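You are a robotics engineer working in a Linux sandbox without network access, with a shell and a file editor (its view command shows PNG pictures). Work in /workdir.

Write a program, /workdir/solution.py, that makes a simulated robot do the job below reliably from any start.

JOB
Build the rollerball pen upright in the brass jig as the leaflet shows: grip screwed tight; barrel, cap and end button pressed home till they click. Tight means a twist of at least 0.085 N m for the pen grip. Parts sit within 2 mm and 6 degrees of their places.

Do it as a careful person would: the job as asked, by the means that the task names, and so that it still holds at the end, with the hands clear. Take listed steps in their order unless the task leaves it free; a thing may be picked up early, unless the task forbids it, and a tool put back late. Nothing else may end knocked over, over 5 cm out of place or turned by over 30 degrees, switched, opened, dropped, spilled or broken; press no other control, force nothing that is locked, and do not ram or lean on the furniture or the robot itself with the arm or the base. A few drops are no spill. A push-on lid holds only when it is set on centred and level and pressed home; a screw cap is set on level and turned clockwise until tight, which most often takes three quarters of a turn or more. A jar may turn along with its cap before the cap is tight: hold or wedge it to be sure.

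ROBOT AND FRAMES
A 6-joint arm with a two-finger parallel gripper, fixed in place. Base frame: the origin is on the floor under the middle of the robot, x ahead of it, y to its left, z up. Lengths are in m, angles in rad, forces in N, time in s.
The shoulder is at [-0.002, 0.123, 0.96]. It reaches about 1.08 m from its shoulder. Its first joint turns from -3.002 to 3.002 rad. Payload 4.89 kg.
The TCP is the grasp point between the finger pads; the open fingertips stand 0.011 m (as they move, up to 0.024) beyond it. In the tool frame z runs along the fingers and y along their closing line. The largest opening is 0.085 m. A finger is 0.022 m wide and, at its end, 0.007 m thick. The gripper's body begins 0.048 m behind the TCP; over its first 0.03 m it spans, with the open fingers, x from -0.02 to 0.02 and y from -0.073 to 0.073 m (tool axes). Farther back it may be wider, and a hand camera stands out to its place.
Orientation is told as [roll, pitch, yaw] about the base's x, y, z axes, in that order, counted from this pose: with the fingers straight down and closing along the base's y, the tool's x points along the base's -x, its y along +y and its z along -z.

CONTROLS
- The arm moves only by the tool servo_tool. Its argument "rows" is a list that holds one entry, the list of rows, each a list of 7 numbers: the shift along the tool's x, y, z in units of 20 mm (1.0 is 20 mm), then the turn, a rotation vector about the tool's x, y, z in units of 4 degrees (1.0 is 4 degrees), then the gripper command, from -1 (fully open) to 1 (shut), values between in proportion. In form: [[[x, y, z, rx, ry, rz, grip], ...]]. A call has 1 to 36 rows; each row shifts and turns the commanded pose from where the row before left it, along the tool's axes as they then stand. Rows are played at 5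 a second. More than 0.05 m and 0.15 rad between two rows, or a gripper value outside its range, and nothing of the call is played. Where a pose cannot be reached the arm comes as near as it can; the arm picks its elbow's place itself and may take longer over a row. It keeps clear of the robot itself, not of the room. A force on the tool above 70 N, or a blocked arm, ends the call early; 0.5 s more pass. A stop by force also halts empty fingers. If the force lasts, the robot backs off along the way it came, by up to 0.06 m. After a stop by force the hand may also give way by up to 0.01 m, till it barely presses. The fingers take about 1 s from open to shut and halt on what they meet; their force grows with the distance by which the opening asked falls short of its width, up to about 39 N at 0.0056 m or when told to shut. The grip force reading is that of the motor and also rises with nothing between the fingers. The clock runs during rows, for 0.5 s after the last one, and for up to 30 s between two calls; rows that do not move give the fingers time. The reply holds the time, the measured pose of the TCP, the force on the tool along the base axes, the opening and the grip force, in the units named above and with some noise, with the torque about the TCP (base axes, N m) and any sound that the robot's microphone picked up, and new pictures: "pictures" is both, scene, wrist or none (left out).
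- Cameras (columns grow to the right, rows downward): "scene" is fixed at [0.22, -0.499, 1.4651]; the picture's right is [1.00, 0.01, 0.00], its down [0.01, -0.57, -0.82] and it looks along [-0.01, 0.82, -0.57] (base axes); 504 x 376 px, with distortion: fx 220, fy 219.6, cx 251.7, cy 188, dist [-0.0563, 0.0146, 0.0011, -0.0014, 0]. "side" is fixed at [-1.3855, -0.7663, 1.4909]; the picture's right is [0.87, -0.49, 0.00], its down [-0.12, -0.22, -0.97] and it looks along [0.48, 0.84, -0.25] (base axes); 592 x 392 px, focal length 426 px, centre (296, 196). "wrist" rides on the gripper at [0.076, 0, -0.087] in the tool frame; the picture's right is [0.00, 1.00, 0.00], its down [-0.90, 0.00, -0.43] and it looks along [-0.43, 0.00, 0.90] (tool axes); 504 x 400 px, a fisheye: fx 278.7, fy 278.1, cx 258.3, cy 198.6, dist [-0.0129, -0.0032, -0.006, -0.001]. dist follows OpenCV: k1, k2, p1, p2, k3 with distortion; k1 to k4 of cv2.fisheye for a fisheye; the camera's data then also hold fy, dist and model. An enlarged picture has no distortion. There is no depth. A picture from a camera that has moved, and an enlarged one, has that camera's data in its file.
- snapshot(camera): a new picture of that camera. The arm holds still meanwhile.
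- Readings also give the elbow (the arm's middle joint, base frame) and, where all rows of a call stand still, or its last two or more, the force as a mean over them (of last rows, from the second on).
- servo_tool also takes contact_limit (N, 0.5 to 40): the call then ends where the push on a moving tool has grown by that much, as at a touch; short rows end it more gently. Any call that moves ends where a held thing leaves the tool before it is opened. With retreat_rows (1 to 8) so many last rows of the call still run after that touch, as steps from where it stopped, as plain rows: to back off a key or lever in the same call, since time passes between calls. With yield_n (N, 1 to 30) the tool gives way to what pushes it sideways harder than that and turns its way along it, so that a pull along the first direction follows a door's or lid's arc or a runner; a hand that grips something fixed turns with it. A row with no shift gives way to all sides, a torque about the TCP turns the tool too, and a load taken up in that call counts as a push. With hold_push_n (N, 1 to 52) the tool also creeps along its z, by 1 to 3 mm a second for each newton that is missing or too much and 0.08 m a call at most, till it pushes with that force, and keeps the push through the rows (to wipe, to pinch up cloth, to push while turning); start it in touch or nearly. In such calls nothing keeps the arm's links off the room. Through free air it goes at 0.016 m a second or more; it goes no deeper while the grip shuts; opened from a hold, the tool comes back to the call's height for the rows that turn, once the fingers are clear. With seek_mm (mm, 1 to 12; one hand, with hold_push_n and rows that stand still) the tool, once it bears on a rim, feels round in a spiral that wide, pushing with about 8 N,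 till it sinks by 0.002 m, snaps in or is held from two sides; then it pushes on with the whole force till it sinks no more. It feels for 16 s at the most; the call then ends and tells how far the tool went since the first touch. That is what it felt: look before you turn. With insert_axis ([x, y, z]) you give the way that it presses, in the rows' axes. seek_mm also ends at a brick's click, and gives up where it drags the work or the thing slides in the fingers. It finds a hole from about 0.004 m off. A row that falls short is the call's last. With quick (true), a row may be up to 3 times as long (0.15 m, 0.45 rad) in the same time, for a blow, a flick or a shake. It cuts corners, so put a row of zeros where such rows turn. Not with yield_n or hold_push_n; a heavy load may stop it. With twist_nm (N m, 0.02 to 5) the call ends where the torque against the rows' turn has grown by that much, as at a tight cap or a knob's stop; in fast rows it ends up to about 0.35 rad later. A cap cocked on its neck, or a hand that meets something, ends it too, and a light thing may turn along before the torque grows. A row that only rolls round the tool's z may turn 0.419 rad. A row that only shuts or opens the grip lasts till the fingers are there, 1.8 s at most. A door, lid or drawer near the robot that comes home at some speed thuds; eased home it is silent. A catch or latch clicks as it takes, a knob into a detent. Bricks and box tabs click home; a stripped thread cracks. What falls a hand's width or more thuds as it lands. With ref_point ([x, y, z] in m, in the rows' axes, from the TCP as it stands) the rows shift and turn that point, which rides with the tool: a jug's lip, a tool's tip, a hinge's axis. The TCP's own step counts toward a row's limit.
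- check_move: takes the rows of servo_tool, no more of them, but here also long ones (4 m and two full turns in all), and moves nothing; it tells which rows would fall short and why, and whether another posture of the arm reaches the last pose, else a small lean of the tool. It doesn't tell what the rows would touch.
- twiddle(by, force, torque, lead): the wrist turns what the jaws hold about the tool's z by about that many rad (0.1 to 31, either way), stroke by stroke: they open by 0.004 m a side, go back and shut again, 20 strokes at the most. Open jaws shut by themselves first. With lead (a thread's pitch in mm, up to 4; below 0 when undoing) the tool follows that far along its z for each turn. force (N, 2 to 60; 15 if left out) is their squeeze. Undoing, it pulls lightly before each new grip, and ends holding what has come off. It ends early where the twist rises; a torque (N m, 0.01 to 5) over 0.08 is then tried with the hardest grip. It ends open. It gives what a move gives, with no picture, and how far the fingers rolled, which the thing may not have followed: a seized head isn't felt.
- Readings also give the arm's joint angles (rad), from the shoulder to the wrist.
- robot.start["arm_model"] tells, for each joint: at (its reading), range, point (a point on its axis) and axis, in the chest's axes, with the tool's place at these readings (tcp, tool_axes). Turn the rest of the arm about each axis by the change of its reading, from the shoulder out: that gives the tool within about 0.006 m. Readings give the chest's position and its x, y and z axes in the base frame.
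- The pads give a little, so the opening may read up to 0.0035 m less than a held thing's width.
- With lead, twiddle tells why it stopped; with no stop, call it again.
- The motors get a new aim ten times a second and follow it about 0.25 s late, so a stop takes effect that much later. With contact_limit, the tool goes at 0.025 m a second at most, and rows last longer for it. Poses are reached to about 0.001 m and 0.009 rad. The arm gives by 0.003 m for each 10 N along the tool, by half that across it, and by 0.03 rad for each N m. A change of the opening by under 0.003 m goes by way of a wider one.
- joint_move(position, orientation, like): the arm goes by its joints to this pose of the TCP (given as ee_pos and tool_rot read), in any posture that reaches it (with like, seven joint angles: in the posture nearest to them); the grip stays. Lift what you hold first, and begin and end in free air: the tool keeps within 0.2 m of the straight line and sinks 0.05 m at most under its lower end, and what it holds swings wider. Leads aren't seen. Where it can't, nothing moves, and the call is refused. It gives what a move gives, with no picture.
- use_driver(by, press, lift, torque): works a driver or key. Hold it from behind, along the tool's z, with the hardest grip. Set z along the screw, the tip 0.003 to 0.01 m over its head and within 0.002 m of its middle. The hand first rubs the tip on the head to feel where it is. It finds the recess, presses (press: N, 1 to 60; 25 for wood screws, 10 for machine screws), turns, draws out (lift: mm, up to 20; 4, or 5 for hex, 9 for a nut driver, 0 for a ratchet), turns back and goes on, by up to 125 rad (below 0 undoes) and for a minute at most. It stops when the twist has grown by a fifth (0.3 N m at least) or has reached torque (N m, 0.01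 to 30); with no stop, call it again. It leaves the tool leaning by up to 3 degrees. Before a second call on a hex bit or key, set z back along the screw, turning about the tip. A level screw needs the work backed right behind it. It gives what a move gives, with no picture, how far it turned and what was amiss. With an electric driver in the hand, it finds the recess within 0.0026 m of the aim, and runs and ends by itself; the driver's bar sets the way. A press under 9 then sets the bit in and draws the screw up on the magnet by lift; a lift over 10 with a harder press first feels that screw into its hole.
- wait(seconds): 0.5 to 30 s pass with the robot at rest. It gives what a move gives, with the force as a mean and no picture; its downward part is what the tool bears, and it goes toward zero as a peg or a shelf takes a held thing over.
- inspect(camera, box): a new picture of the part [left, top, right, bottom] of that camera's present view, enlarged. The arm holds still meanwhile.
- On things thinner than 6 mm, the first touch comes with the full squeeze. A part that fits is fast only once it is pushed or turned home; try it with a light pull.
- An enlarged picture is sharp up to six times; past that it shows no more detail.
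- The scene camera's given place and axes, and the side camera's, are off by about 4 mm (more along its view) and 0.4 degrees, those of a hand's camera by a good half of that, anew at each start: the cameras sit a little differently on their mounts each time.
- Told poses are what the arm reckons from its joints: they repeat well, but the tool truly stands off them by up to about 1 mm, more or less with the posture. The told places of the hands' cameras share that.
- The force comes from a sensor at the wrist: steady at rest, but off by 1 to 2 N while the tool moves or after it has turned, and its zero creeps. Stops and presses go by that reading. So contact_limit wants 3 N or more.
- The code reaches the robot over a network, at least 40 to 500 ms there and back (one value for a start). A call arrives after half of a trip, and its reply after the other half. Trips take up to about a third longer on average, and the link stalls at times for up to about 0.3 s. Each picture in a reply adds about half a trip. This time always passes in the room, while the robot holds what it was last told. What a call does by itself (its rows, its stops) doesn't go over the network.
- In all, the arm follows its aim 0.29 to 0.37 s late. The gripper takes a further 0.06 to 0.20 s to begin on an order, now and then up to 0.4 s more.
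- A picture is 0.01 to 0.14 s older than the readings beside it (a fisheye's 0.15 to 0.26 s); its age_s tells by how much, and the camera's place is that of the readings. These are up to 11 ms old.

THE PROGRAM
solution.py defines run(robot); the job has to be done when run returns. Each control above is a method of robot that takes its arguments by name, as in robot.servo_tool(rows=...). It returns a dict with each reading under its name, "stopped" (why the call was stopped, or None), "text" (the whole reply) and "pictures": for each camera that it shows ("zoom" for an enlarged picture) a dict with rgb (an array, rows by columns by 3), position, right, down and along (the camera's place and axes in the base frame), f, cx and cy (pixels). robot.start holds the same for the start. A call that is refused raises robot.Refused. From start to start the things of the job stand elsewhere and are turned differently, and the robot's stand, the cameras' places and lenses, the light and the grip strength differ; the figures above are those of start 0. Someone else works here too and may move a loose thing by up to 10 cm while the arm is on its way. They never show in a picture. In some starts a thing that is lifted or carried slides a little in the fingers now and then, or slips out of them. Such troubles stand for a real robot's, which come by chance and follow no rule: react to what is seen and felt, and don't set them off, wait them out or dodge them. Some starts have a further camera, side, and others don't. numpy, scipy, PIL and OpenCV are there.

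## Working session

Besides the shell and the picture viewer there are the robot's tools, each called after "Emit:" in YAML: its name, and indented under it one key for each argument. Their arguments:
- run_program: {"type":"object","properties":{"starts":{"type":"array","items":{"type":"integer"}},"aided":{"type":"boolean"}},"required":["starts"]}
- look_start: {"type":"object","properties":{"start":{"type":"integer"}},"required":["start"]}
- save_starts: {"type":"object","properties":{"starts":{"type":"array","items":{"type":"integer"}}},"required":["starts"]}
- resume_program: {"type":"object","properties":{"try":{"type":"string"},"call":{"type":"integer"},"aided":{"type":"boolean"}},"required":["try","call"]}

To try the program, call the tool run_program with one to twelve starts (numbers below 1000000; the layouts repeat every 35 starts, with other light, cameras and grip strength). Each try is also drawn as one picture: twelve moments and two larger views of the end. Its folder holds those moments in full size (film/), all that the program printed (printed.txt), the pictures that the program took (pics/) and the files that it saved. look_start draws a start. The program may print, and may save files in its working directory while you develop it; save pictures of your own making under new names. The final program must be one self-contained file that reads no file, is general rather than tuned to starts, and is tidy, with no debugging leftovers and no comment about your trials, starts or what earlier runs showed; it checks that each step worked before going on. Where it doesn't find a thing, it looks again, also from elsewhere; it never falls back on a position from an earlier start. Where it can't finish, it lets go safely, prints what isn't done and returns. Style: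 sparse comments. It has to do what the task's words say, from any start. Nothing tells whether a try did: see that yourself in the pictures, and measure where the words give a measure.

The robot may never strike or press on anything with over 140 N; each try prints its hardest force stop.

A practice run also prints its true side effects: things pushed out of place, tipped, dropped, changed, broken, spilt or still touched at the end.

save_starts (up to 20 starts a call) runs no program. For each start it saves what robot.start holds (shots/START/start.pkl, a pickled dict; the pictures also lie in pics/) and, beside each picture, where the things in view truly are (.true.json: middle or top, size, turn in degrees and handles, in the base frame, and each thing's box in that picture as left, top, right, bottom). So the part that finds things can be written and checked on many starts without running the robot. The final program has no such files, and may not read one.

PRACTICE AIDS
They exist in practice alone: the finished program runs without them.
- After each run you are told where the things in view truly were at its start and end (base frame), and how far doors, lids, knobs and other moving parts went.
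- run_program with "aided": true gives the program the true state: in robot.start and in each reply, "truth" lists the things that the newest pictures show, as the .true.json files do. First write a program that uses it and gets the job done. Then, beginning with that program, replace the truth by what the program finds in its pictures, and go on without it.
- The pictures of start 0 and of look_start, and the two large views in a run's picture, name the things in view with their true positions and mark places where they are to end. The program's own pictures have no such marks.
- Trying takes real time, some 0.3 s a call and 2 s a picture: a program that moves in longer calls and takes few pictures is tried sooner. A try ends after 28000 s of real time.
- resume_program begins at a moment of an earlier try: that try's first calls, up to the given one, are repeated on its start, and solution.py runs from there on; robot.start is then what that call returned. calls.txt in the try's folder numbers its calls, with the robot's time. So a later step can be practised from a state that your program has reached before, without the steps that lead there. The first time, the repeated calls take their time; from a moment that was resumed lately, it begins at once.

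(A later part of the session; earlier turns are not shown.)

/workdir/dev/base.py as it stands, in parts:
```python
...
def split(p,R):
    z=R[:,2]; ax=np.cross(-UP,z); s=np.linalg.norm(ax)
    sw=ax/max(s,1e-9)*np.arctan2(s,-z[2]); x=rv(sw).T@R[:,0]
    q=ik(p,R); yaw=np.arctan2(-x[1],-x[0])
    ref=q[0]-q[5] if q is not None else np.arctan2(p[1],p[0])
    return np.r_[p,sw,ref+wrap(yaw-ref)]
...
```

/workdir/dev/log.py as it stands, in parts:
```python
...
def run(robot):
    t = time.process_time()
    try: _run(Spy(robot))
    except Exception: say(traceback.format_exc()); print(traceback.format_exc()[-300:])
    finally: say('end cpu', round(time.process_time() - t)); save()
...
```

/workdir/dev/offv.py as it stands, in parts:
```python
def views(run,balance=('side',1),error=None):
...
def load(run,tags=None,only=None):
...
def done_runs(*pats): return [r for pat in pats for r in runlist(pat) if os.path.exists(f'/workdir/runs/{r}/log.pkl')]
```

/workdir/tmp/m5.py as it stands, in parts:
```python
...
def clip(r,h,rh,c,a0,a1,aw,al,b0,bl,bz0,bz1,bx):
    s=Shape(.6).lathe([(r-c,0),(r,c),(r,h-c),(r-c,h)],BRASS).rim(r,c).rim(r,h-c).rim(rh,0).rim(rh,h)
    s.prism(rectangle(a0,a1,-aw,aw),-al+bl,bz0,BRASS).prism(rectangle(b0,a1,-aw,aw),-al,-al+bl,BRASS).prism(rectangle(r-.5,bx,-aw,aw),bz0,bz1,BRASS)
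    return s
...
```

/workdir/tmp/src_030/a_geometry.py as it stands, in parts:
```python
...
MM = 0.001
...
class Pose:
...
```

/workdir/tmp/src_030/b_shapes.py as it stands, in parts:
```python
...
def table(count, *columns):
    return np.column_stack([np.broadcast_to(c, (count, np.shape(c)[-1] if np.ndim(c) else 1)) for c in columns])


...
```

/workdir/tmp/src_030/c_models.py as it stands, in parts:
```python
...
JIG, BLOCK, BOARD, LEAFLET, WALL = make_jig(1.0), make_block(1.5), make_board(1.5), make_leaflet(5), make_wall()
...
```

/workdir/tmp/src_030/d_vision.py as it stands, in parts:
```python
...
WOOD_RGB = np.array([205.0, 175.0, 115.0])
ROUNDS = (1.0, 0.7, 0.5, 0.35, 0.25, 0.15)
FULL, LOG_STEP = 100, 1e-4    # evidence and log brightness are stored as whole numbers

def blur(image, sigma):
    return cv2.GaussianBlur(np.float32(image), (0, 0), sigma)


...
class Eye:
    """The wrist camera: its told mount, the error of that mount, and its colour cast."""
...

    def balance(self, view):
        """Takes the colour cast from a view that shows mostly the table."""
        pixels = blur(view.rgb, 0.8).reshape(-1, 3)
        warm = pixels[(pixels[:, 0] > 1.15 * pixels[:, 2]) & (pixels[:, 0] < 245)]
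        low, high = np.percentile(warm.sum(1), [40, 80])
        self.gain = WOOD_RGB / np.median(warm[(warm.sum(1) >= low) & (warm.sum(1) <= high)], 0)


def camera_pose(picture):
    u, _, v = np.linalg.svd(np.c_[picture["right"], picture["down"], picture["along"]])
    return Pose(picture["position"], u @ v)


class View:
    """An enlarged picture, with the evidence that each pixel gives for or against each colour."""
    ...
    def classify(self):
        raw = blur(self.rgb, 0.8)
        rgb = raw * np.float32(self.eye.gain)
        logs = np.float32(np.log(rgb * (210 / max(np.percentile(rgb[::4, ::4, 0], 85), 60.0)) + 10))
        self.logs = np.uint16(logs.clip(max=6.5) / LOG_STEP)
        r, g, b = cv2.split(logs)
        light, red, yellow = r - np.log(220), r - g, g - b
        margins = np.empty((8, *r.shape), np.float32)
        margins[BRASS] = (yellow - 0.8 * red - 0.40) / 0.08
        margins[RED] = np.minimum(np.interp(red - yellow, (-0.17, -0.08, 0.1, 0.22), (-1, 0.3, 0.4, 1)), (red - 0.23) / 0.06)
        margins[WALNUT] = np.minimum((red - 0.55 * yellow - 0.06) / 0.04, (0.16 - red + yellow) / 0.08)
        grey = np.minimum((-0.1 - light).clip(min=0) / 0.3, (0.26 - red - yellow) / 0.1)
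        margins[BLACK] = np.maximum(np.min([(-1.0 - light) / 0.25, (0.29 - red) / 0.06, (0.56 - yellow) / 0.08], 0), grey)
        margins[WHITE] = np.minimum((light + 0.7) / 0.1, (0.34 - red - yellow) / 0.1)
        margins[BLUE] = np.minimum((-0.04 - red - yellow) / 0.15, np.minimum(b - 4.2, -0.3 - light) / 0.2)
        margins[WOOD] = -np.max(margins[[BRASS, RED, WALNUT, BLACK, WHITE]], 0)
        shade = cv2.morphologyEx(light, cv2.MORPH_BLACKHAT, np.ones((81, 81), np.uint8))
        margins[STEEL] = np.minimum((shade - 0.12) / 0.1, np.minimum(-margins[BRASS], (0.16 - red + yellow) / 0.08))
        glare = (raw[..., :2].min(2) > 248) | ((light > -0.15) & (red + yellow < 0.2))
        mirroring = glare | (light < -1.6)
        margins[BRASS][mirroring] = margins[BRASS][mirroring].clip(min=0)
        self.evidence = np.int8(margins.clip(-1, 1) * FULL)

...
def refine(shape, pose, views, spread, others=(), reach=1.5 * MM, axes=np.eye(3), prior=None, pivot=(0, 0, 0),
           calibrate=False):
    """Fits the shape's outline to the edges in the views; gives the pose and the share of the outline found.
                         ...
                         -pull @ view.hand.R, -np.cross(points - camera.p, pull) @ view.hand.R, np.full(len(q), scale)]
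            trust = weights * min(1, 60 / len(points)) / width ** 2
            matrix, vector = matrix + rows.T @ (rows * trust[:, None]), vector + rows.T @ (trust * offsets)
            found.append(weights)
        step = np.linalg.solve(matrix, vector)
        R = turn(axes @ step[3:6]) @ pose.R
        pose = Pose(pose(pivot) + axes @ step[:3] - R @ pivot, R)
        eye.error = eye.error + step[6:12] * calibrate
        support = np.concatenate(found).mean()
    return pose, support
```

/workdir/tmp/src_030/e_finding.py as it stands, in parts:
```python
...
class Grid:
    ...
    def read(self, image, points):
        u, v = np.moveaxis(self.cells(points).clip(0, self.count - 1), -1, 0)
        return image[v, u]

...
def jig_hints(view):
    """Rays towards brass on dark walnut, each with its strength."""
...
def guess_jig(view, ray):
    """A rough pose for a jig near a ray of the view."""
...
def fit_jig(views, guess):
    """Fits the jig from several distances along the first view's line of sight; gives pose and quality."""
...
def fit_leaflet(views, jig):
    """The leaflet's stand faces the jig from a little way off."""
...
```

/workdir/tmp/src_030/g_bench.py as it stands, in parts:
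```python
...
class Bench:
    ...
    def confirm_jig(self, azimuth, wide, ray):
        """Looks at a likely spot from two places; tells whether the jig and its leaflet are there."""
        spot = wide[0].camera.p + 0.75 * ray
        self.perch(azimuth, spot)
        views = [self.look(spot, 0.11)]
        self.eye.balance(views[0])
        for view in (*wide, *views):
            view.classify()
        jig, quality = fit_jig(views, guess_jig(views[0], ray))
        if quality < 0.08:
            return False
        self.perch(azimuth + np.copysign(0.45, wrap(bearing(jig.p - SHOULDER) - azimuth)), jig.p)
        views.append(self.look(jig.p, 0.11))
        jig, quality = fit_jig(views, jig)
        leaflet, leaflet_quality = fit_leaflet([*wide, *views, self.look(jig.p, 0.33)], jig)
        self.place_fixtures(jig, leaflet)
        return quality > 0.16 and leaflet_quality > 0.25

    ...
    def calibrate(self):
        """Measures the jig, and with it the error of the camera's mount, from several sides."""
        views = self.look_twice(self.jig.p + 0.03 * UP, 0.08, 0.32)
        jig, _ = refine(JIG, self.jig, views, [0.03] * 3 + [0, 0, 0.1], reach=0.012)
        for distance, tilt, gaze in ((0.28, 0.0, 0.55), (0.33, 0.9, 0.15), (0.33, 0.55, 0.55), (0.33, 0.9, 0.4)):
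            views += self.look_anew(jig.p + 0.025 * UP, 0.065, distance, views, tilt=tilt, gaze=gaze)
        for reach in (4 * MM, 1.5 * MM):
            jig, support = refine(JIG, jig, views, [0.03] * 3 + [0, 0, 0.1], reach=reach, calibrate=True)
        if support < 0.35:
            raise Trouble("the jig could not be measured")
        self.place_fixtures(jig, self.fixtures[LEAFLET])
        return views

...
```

```bash
cd /workdir && grep -h 'fit see_on_pen' runs/028*/say.txt runs/030*/say.txt runs/027*/say.txt | awk '{for(i=1;i<=NF;i++) if($i=="q") print $(i+1)}' | sort -n | head -30 | tr '\n' ' '; python3 - <<'E'
p='src/d_vision.py'; s=open(p).read()
old=s[s.index('    def balance(self, view):'):s.index('def camera_pose')]
s=s.replace(old,'''    def balance(self, views):
        """Takes the colour cast from the wood in views that show mostly the table."""
        pixels = np.concatenate([blur(view.rgb, 0.8)[::3, ::3].reshape(-1, 3) for view in views]) + 1
        gains = WOOD_RGB / WOOD_RGB[1] * pixels[:, 1:2] / pixels
        wood = np.all(np.abs(np.log(gains)) < [0.13, 1, 0.2], 1) & (pixels[:, 0] > 90) & (pixels[:, 0] < 248)
        if wood.mean() > 0.02:
            self.gain = np.median(gains[wood & (pixels[:, 0] >= np.percentile(pixels[wood, 0], 40))], 0)
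        for view in views:
            view.classify()


''')
old=s[s.index('        raw = blur(self.rgb, 0.8)\n'):s.index('        light, red, yellow =')]
s=s.replace(old,'''        raw = blur(self.rgb, 0.8)
        balanced = raw * np.float32(self.eye.gain)
        restored, burnt = balanced.copy(), (raw > 250) & (raw[..., 2:] < 0.85 * raw[..., 1:2])
        for k in (1, 0):    # a warm colour that is burnt out is taken to be at least as warm as wood
            like_wood = restored[..., k + 1] * WOOD_RGB[k] / WOOD_RGB[k + 1]
            restored[..., k] = np.maximum(restored[..., k], like_wood * burnt[..., k])
        exposure = 210 / max(np.percentile(restored[::4, ::4, 0], 85), 60.0)
        self.logs = np.uint16(np.log(balanced * exposure + 10).clip(max=6.5) / LOG_STEP)
        r, g, b = cv2.split(np.float32(np.log(restored * exposure + 10)))
''')
s=s.replace("        support = np.concatenate(found).mean()\n","        support = np.concatenate(found).sum() / (sum(map(len, found)) + SCANT)\n")
s=s.replace("FULL, LOG_STEP = 100, 1e-4 ","SCANT = 15                    # so few points of an outline tell little\nFULL, LOG_STEP = 100, 1e-4 ")
open(p,'w').write(s)
p='src/g_bench.py'; s=open(p).read()
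s=s.replace('''        self.eye.balance(views[0])
        for view in (*wide, *views):
            view.classify()
''','''        self.eye.balance(views)
        for view in wide:
            view.classify()
''')
s=s.replace('''        for reach in (4 * MM, 1.5 * MM):
            jig, support = refine(JIG, jig, views, [0.03] * 3''','''        self.eye.balance(views)
        for reach in (4 * MM, 1.5 * MM):
            jig, support = refine(JIG, jig, views, [0.03] * 3''')
open(p,'w').write(s)
E
cat > tmp/g2.py <<'E'
import sys
exec(open('/workdir/dev/off.py').read()); exec(open('/workdir/dev/offv.py').read())
def first(run,n):
    out=[]
    with open(f'/workdir/runs/{run}/views.pkl','rb') as f:
        while f.peek(1) and len(out)<n: out.append(pickle.load(f))
    return out
def one(run):
    L=first(run,14); eye=Eye(L[0]['pic'],Pose()); eye.mount=Pose(L[0]['cp'],L[0]['cR'])
    V=[View(e['pic'],Pose(e['p'],e['R']),e['w'],eye) for e in L]
    hints=sorted(jig_hints(V[0])+jig_hints(V[1]),key=lambda h:-h[0]); ray=hints[0][1]
    eye.balance(V[2:3]); g1=eye.gain
    for v in V: v.classify()
    jig,q=fit_jig(V[2:3],guess_jig(V[2],ray)); s=f"{run} gain {g1} (was {L[-1]['gain']/L[-1]['gain'][1]}) q1 {q:.2f}"
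    if not run.endswith('146'):
        jig,q2=fit_jig(V[2:4],jig); lf,q3=fit_leaflet(V[:5],jig); eye.balance([v for v,e in zip(V,L) if e['tag']=='calibrate']); s+=f" q2 {q2:.2f} leaflet {q3:.2f} gain2 {eye.gain}"
    return s+f" z {jig.p[2]:.3f}"
with Pool(2) as P:
    for r in P.map(one,done_runs(*sys.argv[1].split(','))): print(r)
E
export OMP_NUM_THREADS=1 OPENBLAS_NUM_THREADS=1; echo; python3 tmp/g2.py '028*,030*'
```

```text
0.0 0.0 0.0 0.0 0.0 0.0 0.0 0.0 0.0 0.0 0.15 0.35 0.39 0.39 0.41 0.41 0.41 0.41 0.41 0.42 0.43 0.43 0.44 0.44 0.44 0.44 0.44 0.45 0.45 0.45 
028_start140 gain [1.04 1.   1.01] (was [1.03 1.   1.02]) q1 0.43 q2 0.43 leaflet 0.60 gain2 [1.04 1.   1.01] z 0.892
028_start142 gain [1.03 1.   0.91] (was [1.02 1.   0.94]) q1 0.50 q2 0.40 leaflet 0.59 gain2 [1.03 1.   0.9 ] z 0.899
028_start145 gain [0.96 1.   1.08] (was [0.94 1.   1.1 ]) q1 0.51 q2 0.44 leaflet 0.56 gain2 [0.95 1.   1.09] z 0.895
028_start152 gain [1.01 1.   0.98] (was [1. 1. 1.]) q1 0.55 q2 0.37 leaflet 0.62 gain2 [1.01 1.   0.97] z 0.899
028_start154 gain [1.06 1.   0.92] (was [1.04 1.   0.94]) q1 0.51 q2 0.45 leaflet 0.70 gain2 [1.07 1.   0.91] z 0.897
028_start160 gain [0.97 1.   0.98] (was [0.96 1.   1.  ]) q1 0.60 q2 0.48 leaflet 0.70 gain2 [0.98 1.   0.96] z 0.897
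028_start164 gain [1.   1.   0.99] (was [0.98 1.   1.01]) q1 0.55 q2 0.29 leaflet 0.54 gain2 [1.   1.   0.96] z 0.900
028_start172 gain [1.03 1.   0.98] (was [1.02 1.   0.99]) q1 0.47 q2 0.38 leaflet 0.59 gain2 [1.02 1.   1.  ] z 0.899
030_start144 gain [1.04 1.   0.98] (was [1.03 1.   0.99]) q1 0.61 q2 0.53 leaflet 0.51 gain2 [1.05 1.   0.95] z 0.897
030_start146 gain [0.96 1.   1.  ] (was [0.95 1.   0.87]) q1 0.29 z 0.894
030_start148 gain [1.03 1.   1.  ] (was [1.01 1.   1.02]) q1 0.54 q2 0.23 leaflet 0.58 gain2 [1.02 1.   1.  ] z 0.912
030_start149 gain [1.06 1.   0.9 ] (was [1.05 1.   0.91]) q1 0.51 q2 0.29 leaflet 0.68 gain2 [1.07 1.   0.89] z 0.900
030_start152 gain [1.01 1.   0.98] (was [1. 1. 1.]) q1 0.55 q2 0.38 leaflet 0.63 gain2 [1.01 1.   0.97] z 0.899
030_start164 gain [1.   1.   0.99] (was [0.98 1.   1.01]) q1 0.55 q2 0.29 leaflet 0.54 gain2 [1.   1.   0.96] z 0.900
030_start166 gain [1.01 1.   0.96] (was [0.99 1.   0.97]) q1 0.54 q2 0.49 leaflet 0.63 gain2 [1.   1.   0.97] z 0.892
030_start167 gain [0.99 1.   0.94] (was [0.97 1.   0.97]) q1 0.59 q2 0.57 leaflet 0.48 gain2 [0.98 1.   0.97] z 0.888
```

```bash
cd /workdir; wc -l src/*.py; cat src/a_geometry.py src/b_shapes.py src/c_models.py
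```

```text
   88 src/a_geometry.py
  147 src/b_shapes.py
  145 src/c_models.py
  259 src/d_vision.py
  200 src/e_finding.py
  172 src/f_arm.py
  268 src/g_bench.py
  160 src/h_grasps.py
  366 src/i_job.py
 1805 total
"""Builds the rollerball pen in the brass jig, guided by the wrist camera and the force sensor."""
import collections
import contextlib
import functools
import itertools

import cv2
import numpy as np
from scipy import ndimage
from scipy.spatial import ConvexHull
from scipy.spatial.transform import Rotation

MM = 0.001
X, Y, UP = np.eye(3)
DOWNWARD = np.diag([-1.0, 1.0, -1.0])


# ---------------------------------------------------------------- geometry

def unit(v):
    return v / np.maximum(np.linalg.norm(v, axis=-1, keepdims=True), 1e-12)


def wrap(angle, period=2 * np.pi):
    return (angle + period / 2) % period - period / 2


def turn(vector):
    return cv2.Rodrigues(np.asarray(vector, float))[0]


def turn_vector(matrix):
    return Rotation.from_matrix(matrix).as_rotvec()


def bearing(v):
    return np.arctan2(v[1], v[0])


def level(angle):
    return np.array([np.cos(angle), np.sin(angle), 0.0])


def swing(a, b):
    """Rotation vector of the least turn that takes direction a to b."""
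    axis = np.cross(a, b)
    return unit(axis) * np.arctan2(np.linalg.norm(axis), a @ b)


class Pose:
    def __init__(self, p=(0, 0, 0), R=np.eye(3)):
        self.p, self.R = np.array(p, float), np.array(R, float)

    def __matmul__(self, other):
        return Pose(self.p + self.R @ other.p, self.R @ other.R)

    def __call__(self, points):
        return np.asarray(points) @ self.R.T + self.p

    def inverse(self):
        return Pose(-self.p @ self.R, self.R.T)

    def local(self, points):
        return (np.asarray(points) - self.p) @ self.R

    def shifted(self, by):
        return Pose(self.p + by, self.R)

    @property
    def axis(self):
        return self.R[:, 2]

    @property
    def yaw(self):
        return bearing(self.R[:, 0])


def angle_between(a, b):
    return np.linalg.norm(turn_vector(a.R @ b.R.T))


def upright(p, yaw=0.0):
    return Pose(p, turn(UP * yaw))


def hand_turn(heading, lean=0.0):
    """Fingers down and leaning towards the heading; the camera trails behind."""
    return turn(UP * heading) @ turn(-Y * lean) @ DOWNWARD


# ---------------------------------------------------------------- shapes (given in mm)

WOOD, BRASS, RED, BLACK, WALNUT, WHITE, STEEL, BLUE = range(8)


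def hexagon(across_flats):
    return across_flats / np.sqrt(3) * np.array([level(a)[:2] for a in np.radians(30 + 60 * np.arange(6))])


def rectangle(x0, x1, y0, y1):
    return np.array([[x0, y0], [x1, y0], [x1, y1], [x0, y1]], float)


def ring_of(count):
    a = 2 * np.pi * np.arange(count) / count
    return np.c_[np.cos(a), np.sin(a), np.zeros(count)]


def midpoints(count):
    return (np.arange(max(1, int(count))) + 0.5) / max(1, int(count))


def table(count, *columns):
    return np.column_stack([np.broadcast_to(c, (count, np.shape(c)[-1] if np.ndim(c) else 1)) for c in columns])


class Shape:
    """A rigid thing: the edges and skin that a camera sees, and the room that it takes."""

    def __init__(self, pitch=1.0):
        self.pitch = pitch
        self.edges = np.zeros((0, 10))   # point, tangent, outward, colour
        self.flanks = np.zeros((0, 7))   # centre of a circle, radius, radial and axial normal, colour
        self.skin = np.zeros((0, 8))     # point, normal, area, colour
        self.pieces = []                 # corners, bounding planes and colour of each convex piece

    def edge(self, a, b, outward, colour):
        k = midpoints(np.linalg.norm(b - a) / self.pitch + 1)[:, None]
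        self.edges = np.r_[self.edges, table(len(k), (a + k * (b - a)) * MM, unit(b - a), outward, colour)]

    def cover(self, points, normals, area, colour):
        share = area * MM ** 2 / len(points)
        self.skin = np.r_[self.skin, table(len(points), points * MM, normals, share, colour)]

    def patch(self, a, b, c, colour):
        """Skin on the parallelogram with the corner a and its neighbours b and c."""
        s, t = (midpoints(np.linalg.norm(q - a) / self.pitch / 3 + 1) for q in (b, c))
        normal = np.cross(b - a, c - a)
        self.cover(np.array([a + i * (b - a) + j * (c - a) for i in s for j in t]),
                   unit(normal), np.linalg.norm(normal), colour)

    def piece(self, corners, colour):
        planes = np.unique(ConvexHull(corners * MM).equations.round(7), axis=0)
        self.pieces.append((corners * MM, planes, colour))

    def prism(self, corners, z0, z1, colour, hole=None):
        low, high = (np.c_[corners, np.full(len(corners), z)] for z in (z0, z1))
        self.piece(np.r_[low, high], colour)
        outward = unit(np.cross(np.roll(low, -1, 0) - low, UP))
        for i, j in zip(range(len(low)), np.roll(range(len(low)), -1)):
            self.patch(low[i], low[j], high[i], colour)
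            self.edge(high[i], high[j], outward[i] + UP * (colour != WOOD), colour)
            if colour != WOOD:
                self.edge(low[i], low[j], outward[i] - UP, colour)
                self.edge(low[j], high[j], outward[i] + outward[j], colour)
            if hole:
                a, b = (high[k] * [hole, hole, 1] for k in (i, j))
                self.edge(a, b, UP - outward[i], colour)
                self.patch(a, high[i], b, colour)
        if len(corners) == 4:
            self.patch(high[0], high[1], high[3], colour)
            self.patch(low[0], low[3], low[1], colour)
        return self

    def lathe(self, colour, *profile, at=(0, 0)):
        """A turned piece; the profile's points (radius, height) run outwards, up and inwards."""
        at, profile = np.r_[at, 0], np.array(profile, float)
        normals = unit(np.diff(profile, axis=0))[:, ::-1] * [1, -1]
        for (r0, z0), (r1, z1), (nr, nz) in zip(profile, profile[1:], normals):
            length = np.hypot(r1 - r0, z1 - z0)
            steps = midpoints(length / self.pitch / 3 + 1)
            for k in steps:
                r = r0 + k * (r1 - r0)
                c = ring_of(max(8, int(2 * r / self.pitch)))
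                self.cover(at + r * c + UP * (z0 + k * (z1 - z0)), nr * c + nz * UP,
                           2 * np.pi * r * length / len(steps), colour)
            if z1 > z0:
                k = midpoints(length / self.pitch + 1)[:, None]
                circles = np.c_[at + UP * (z0 + k * (z1 - z0)), r0 + k * (r1 - r0)] * MM
                self.flanks = np.r_[self.flanks, table(len(k), circles, [nr, nz], colour)]
                self.piece(at + np.r_[r0 * ring_of(16) + UP * z0, r1 * ring_of(16) + UP * z1], colour)
        before = np.r_[[normals[0][::-1] * [1, -1]], normals]
        after = np.r_[normals, [normals[-1][::-1] * [-1, 1]]]
        for (r, z), a, b in zip(profile, before, after):
            if r > 1 and a @ b < 0.8:
                c = ring_of(int(2 * np.pi * r / self.pitch) + 6)
                rim = table(len(c), (at + r * c + UP * z) * MM, np.cross(UP, c), (a + b)[0] * c + (a + b)[1] * UP, colour)
                self.edges = np.r_[self.edges, rim]
        return self

    def skirt(self, *strips):
        """Bare table around the thing, as strips (x0, x1, y0, y1)."""
        for strip in strips:
            a, b, _, c = np.c_[rectangle(*strip), np.zeros(4)]
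            self.patch(a, b, c, WOOD)
        return self

    @property
    def slab(self):
        """Only the lowest piece."""
        shape = Shape()
        shape.pieces = self.pieces[:1]
        return shape

    @property
    def corners(self):
        return np.concatenate([piece[0] for piece in self.pieces])

    def hides(self, eye, points):
        """Which of the points lie behind this shape, seen from the eye (all in its own frame)."""
        hidden = np.zeros(len(points), bool)
        for _, planes, _ in self.pieces:
            room = -planes[:, 3] - 0.1 * MM - planes[:, :3] @ eye
            rate = (points - eye) @ planes[:, :3].T
            t = room / np.where(np.abs(rate) < 1e-12, 1e-12, rate)
            hidden |= np.where(rate < 0, t, 0).max(1) < np.where(rate < 0, 1, t).min(1).clip(max=1)
        return hidden

    def outline(self, eye):
        """The visible edge points, the outward direction across each edge, and the colour within."""
        points, colours = self.edges[:, :3], self.edges[:, 9]
        across = unit(np.cross(self.edges[:, 3:6], points - eye))
        across *= np.where(np.sum(across * self.edges[:, 6:9], 1) < 0, -1, 1)[:, None]
        centres, (r, nr, nz, colour) = self.flanks[:, :3], self.flanks[:, 3:].T
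        to_eye = eye - centres
        cos = (nr * r - nz * to_eye[:, 2]) / (nr * np.hypot(to_eye[:, 0], to_eye[:, 1]) + 1e-12)
        seen = np.abs(cos) < 0.98
        for side in (-1, 1):
            a = np.arctan2(to_eye[:, 1], to_eye[:, 0]) + side * np.arccos(cos.clip(-1, 1))
            radial = np.c_[np.cos(a), np.sin(a), 0 * a]
            points = np.r_[points, (centres + r[:, None] * radial)[seen]]
            across = np.r_[across, (nr[:, None] * radial + nz[:, None] * UP)[seen]]
            colours = np.r_[colours, colour[seen]]
        seen = ~self.hides(eye, points)
        return points[seen], across[seen], colours[seen].astype(int)


def make_jig(pitch):
    shape = Shape(pitch).prism(rectangle(-50, 50, -30, 30), 0, 12, WALNUT)
    shape.skin = shape.skin[np.hypot(shape.skin[:, 0], shape.skin[:, 1]) > 17 * MM]
    return shape.prism(hexagon(30), 12, 44, BRASS, hole=14.35 / 30)


def make_block(pitch):
    shape = Shape(pitch).prism(rectangle(-90, 90, -30, 30), 0, 26, WOOD)
    return shape.lathe(STEEL, (7, 26), (7, 38), (5, 38), (5, 43.5), (0, 44))


def make_board(pitch):
    shape = Shape(pitch).prism(rectangle(-90, 90, -60, 60), 0, 18, WOOD)
    for at, r, top in (((50, -32), 2.5, 23), ((-50, -32), 4.8, 24), ((50, 32), 6.1, 35)):
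        shape.lathe(STEEL, (r, 18), (r, top), (0, top), at=at)
    return shape.lathe(STEEL, (7.7, 18), (7.7, 60), (2.3, 60), (2.3, 69), (0, 69), at=(-50, 32))


def make_leaflet(pitch):
    shape = Shape(pitch)
    a, b, c, d = (np.array([x, y, z], float) for y, z in ((-96, 0), (55, 265)) for x in (-210, 210))
    shape.patch(a, b, c, WHITE)
    for start, end, outward in ((a, b, a - c), (c, d, c - a), (a, c, -X), (b, d, X)):
        shape.edge(start, end, outward, WHITE)
    slope = np.linspace(a, c, 15)[:, 1:]
    for front, back in zip(slope, slope[1:]):
        shape.piece(np.array([(x, *q) for x in (-210, 210) for q in (front, back, (96, front[1]))]), WHITE)
    return shape


def make_wall():
    """The room behind the leaflet's stand."""
    shape = Shape()
    shape.piece(np.array(list(itertools.product((-1500, 1500), (130, 900), (0, 2000)))), WHITE)
    return shape


def make_barrel(pitch):
    shape = Shape(pitch).prism(hexagon(14), 0, 88, RED)
    return shape.lathe(BRASS, (5.1, 88), (5.1, 97.7), (3.55, 98))


def make_refill(pitch):
    shape = Shape(pitch).lathe(BLUE, (0, 0), (3, 0), (3, 11))
    shape.skin[:, 6] *= 6    # steel takes the table's colour, so the blue plug has to count for more
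    return shape.lathe(STEEL, (3, 11), (3, 108), (1.2, 111), (1.2, 120.2), (0.4, 123))


def make_ring(pitch):
    return Shape(pitch).lathe(BRASS, (5.5, 0), (8.7, 0), (8.7, 3.8), (5.5, 4))


def make_grip(pitch):
    shape = Shape(pitch).lathe(BLACK, (5.3, 0), (6.85, 0), (6.5, 10), (6.62, 21))
    return shape.lathe(BRASS, (6.62, 21), (3, 30), (1.7, 30))


def make_cap(pitch):
    shape = Shape(pitch).lathe(RED, (7.2, 0), (8.7, 0), (8.7, 1.3)).lathe(BRASS, (8.8, 1.3), (8.8, 5))
    return shape.lathe(RED, (8.7, 5), (8.7, 45.7), (2.45, 46)).lathe(BRASS, (2.45, 46), (2.45, 56.7), (0, 57))


def make_clip(pitch):
    shape = Shape(pitch).lathe(BRASS, (2.8, 0), (8.7, 0.1), (8.7, 3.9), (2.8, 4))
    return shape.prism(rectangle(9.8, 10.9, -2.45, 2.45), -34, 3.5, BRASS)


def make_button(pitch):
    return Shape(pitch).lathe(BLACK, (2.6, 0), (7.95, 0), (7.95, 10.6), (7.1, 12.4), (4.5, 13.6), (0, 14))


def tip_length(opening):
    """How far the fingertips stand beyond the TCP."""
    return np.sqrt((57.1 * MM) ** 2 - (opening / 2 - 4.9 * MM) ** 2) - 32 * MM


def finger_boxes(opening):
    """Pad, back and knuckle of one finger: half width, y range, z range (mm)."""
    y, z = opening / 2 / MM, tip_length(opening) / MM
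    return [(11, y, y + 7.5, z - 38, z), (7.5, y + 7, y + 14, z - 38, z - 6), (14.5, y + 2, y + 31, z - 52, z - 37)]


@functools.cache
def fingers(opening_mm):
    shape = Shape()
    for x, y0, y1, z0, z1 in finger_boxes(opening_mm * MM):
        for side in (-1, 1):
            shape.piece(np.array(list(itertools.product((-x, x), (side * y0, side * y1), (z0, z1)))), WHITE)
    return shape


def hand_shape(opening):
    return fingers(round(opening / MM * 2) / 2)


def attitudes(tilts, yaws, rolls=(0,)):
    """Rotations for all combinations of these angles (degrees)."""
    angles = list(itertools.product(np.arange(yaws) * 360 / yaws, tilts, rolls))
    return Rotation.from_euler("ZYZ", angles, degrees=True).as_matrix()


class Part:
    """A part of the pen. Heights on the part count from its foot, heights on the pen from the table (mm)."""

    def __init__(self, name, make, colours, mark, rests, zone, clear, base, mouth, seat, click=0, slots=(), period=0.0):
        self.name, self.shape, self.rough = name, make(0.6), make(1.2)
        self.colours, self.mark = colours, UP * mark * MM      # its most telling colours, and where they are
        self.rests = rests                                     # the ways in which it can lie or stand
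        self.zone = np.array(zone) * MM                        # where it is gripped
        self.clear = np.array(clear) * MM                      # how low the pads may reach: at worst, and at best
        self.base = base                                       # the part that it goes on
        self.mouth, self.seat = mouth * MM, seat * MM          # where its foot enters, and where it ends
        self.click = click                                     # a push (N) that clicks it home
        self.slots = np.array(slots).reshape(-1, 3) * MM       # its places on the parts block
        self.period = period                                   # of its flats; 0 if it is round
        self.length = self.shape.corners[:, 2].max()
        self.girth = np.ptp(self.shape.corners, axis=0).min()
        self.middle = UP * self.length / 2


STANDING, HEADLONG, LYING = attitudes([0], 1), attitudes([180], 1), attitudes([90], 36)
LEANING, PROPPED = attitudes([30, 50, 70], 24, range(0, 360, 45)), attitudes([68, 80, 100, 112], 90)
HOLES = [(-60, 0, 6), (60, 0, 6)]
BARREL = Part("barrel", make_barrel, [RED], 44, [attitudes([0], 1, range(0, 60, 10)), attitudes([90], 72), PROPPED],
              zone=(50, 88), clear=(38, 50), base=None, mouth=44, seat=12, click=22, slots=HOLES, period=np.pi / 3)
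REFILL = Part("refill", make_refill, [BLUE], 6, [STANDING, attitudes([90], 180), PROPPED],
              zone=(70, 108), clear=(60, 96), base=BARREL, mouth=110, seat=16, slots=HOLES)
RING = Part("trim ring", make_ring, [BRASS], 2, [STANDING],
            zone=(0, 4), clear=(-4, -2), base=BARREL, mouth=110, seat=100, slots=(0, 0, 38))
GRIP = Part("grip", make_grip, [BLACK, BRASS], 13, [STANDING, LYING],
            zone=(0, 21), clear=(-1, 3), base=BARREL, mouth=112, seat=104)
CAP = Part("cap", make_cap, [RED], 23, [STANDING, LYING, PROPPED],
           zone=(8, 45), clear=(3, 12), base=GRIP, mouth=126, seat=104, click=20)
CLIP = Part("clip", make_clip, [BRASS], 2, [attitudes([87], 24, (-67.5, 67.5)), attitudes([180], 24), LEANING],
            zone=(0, 4), clear=(-8, -3), base=CAP, mouth=161, seat=150, period=np.pi / 2)
BUTTON = Part("end button", make_button, [BLACK], 7, [STANDING, HEADLONG, LYING],
              zone=(0, 10.6), clear=(-3.5, 2), base=CAP, mouth=161, seat=154, click=16)
PARTS = (BARREL, REFILL, RING, GRIP, CAP, CLIP, BUTTON)

JIG, BLOCK, BOARD, LEAFLET, WALL = make_jig(1.0), make_block(1.5), make_board(1.5), make_leaflet(5), make_wall()
SLABS = (JIG, BOARD, BLOCK)
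ROUGH_JIG = make_jig(3).skirt((-65, 65, -45, -33), (-65, 65, 33, 45), (-65, -53, -30, 30), (53, 65, -30, 30))
ROUGH_LEAFLET = make_leaflet(12).skirt((-230, 230, -130, -100), (-270, -215, -100, -40), (215, 270, -100, -40))
```

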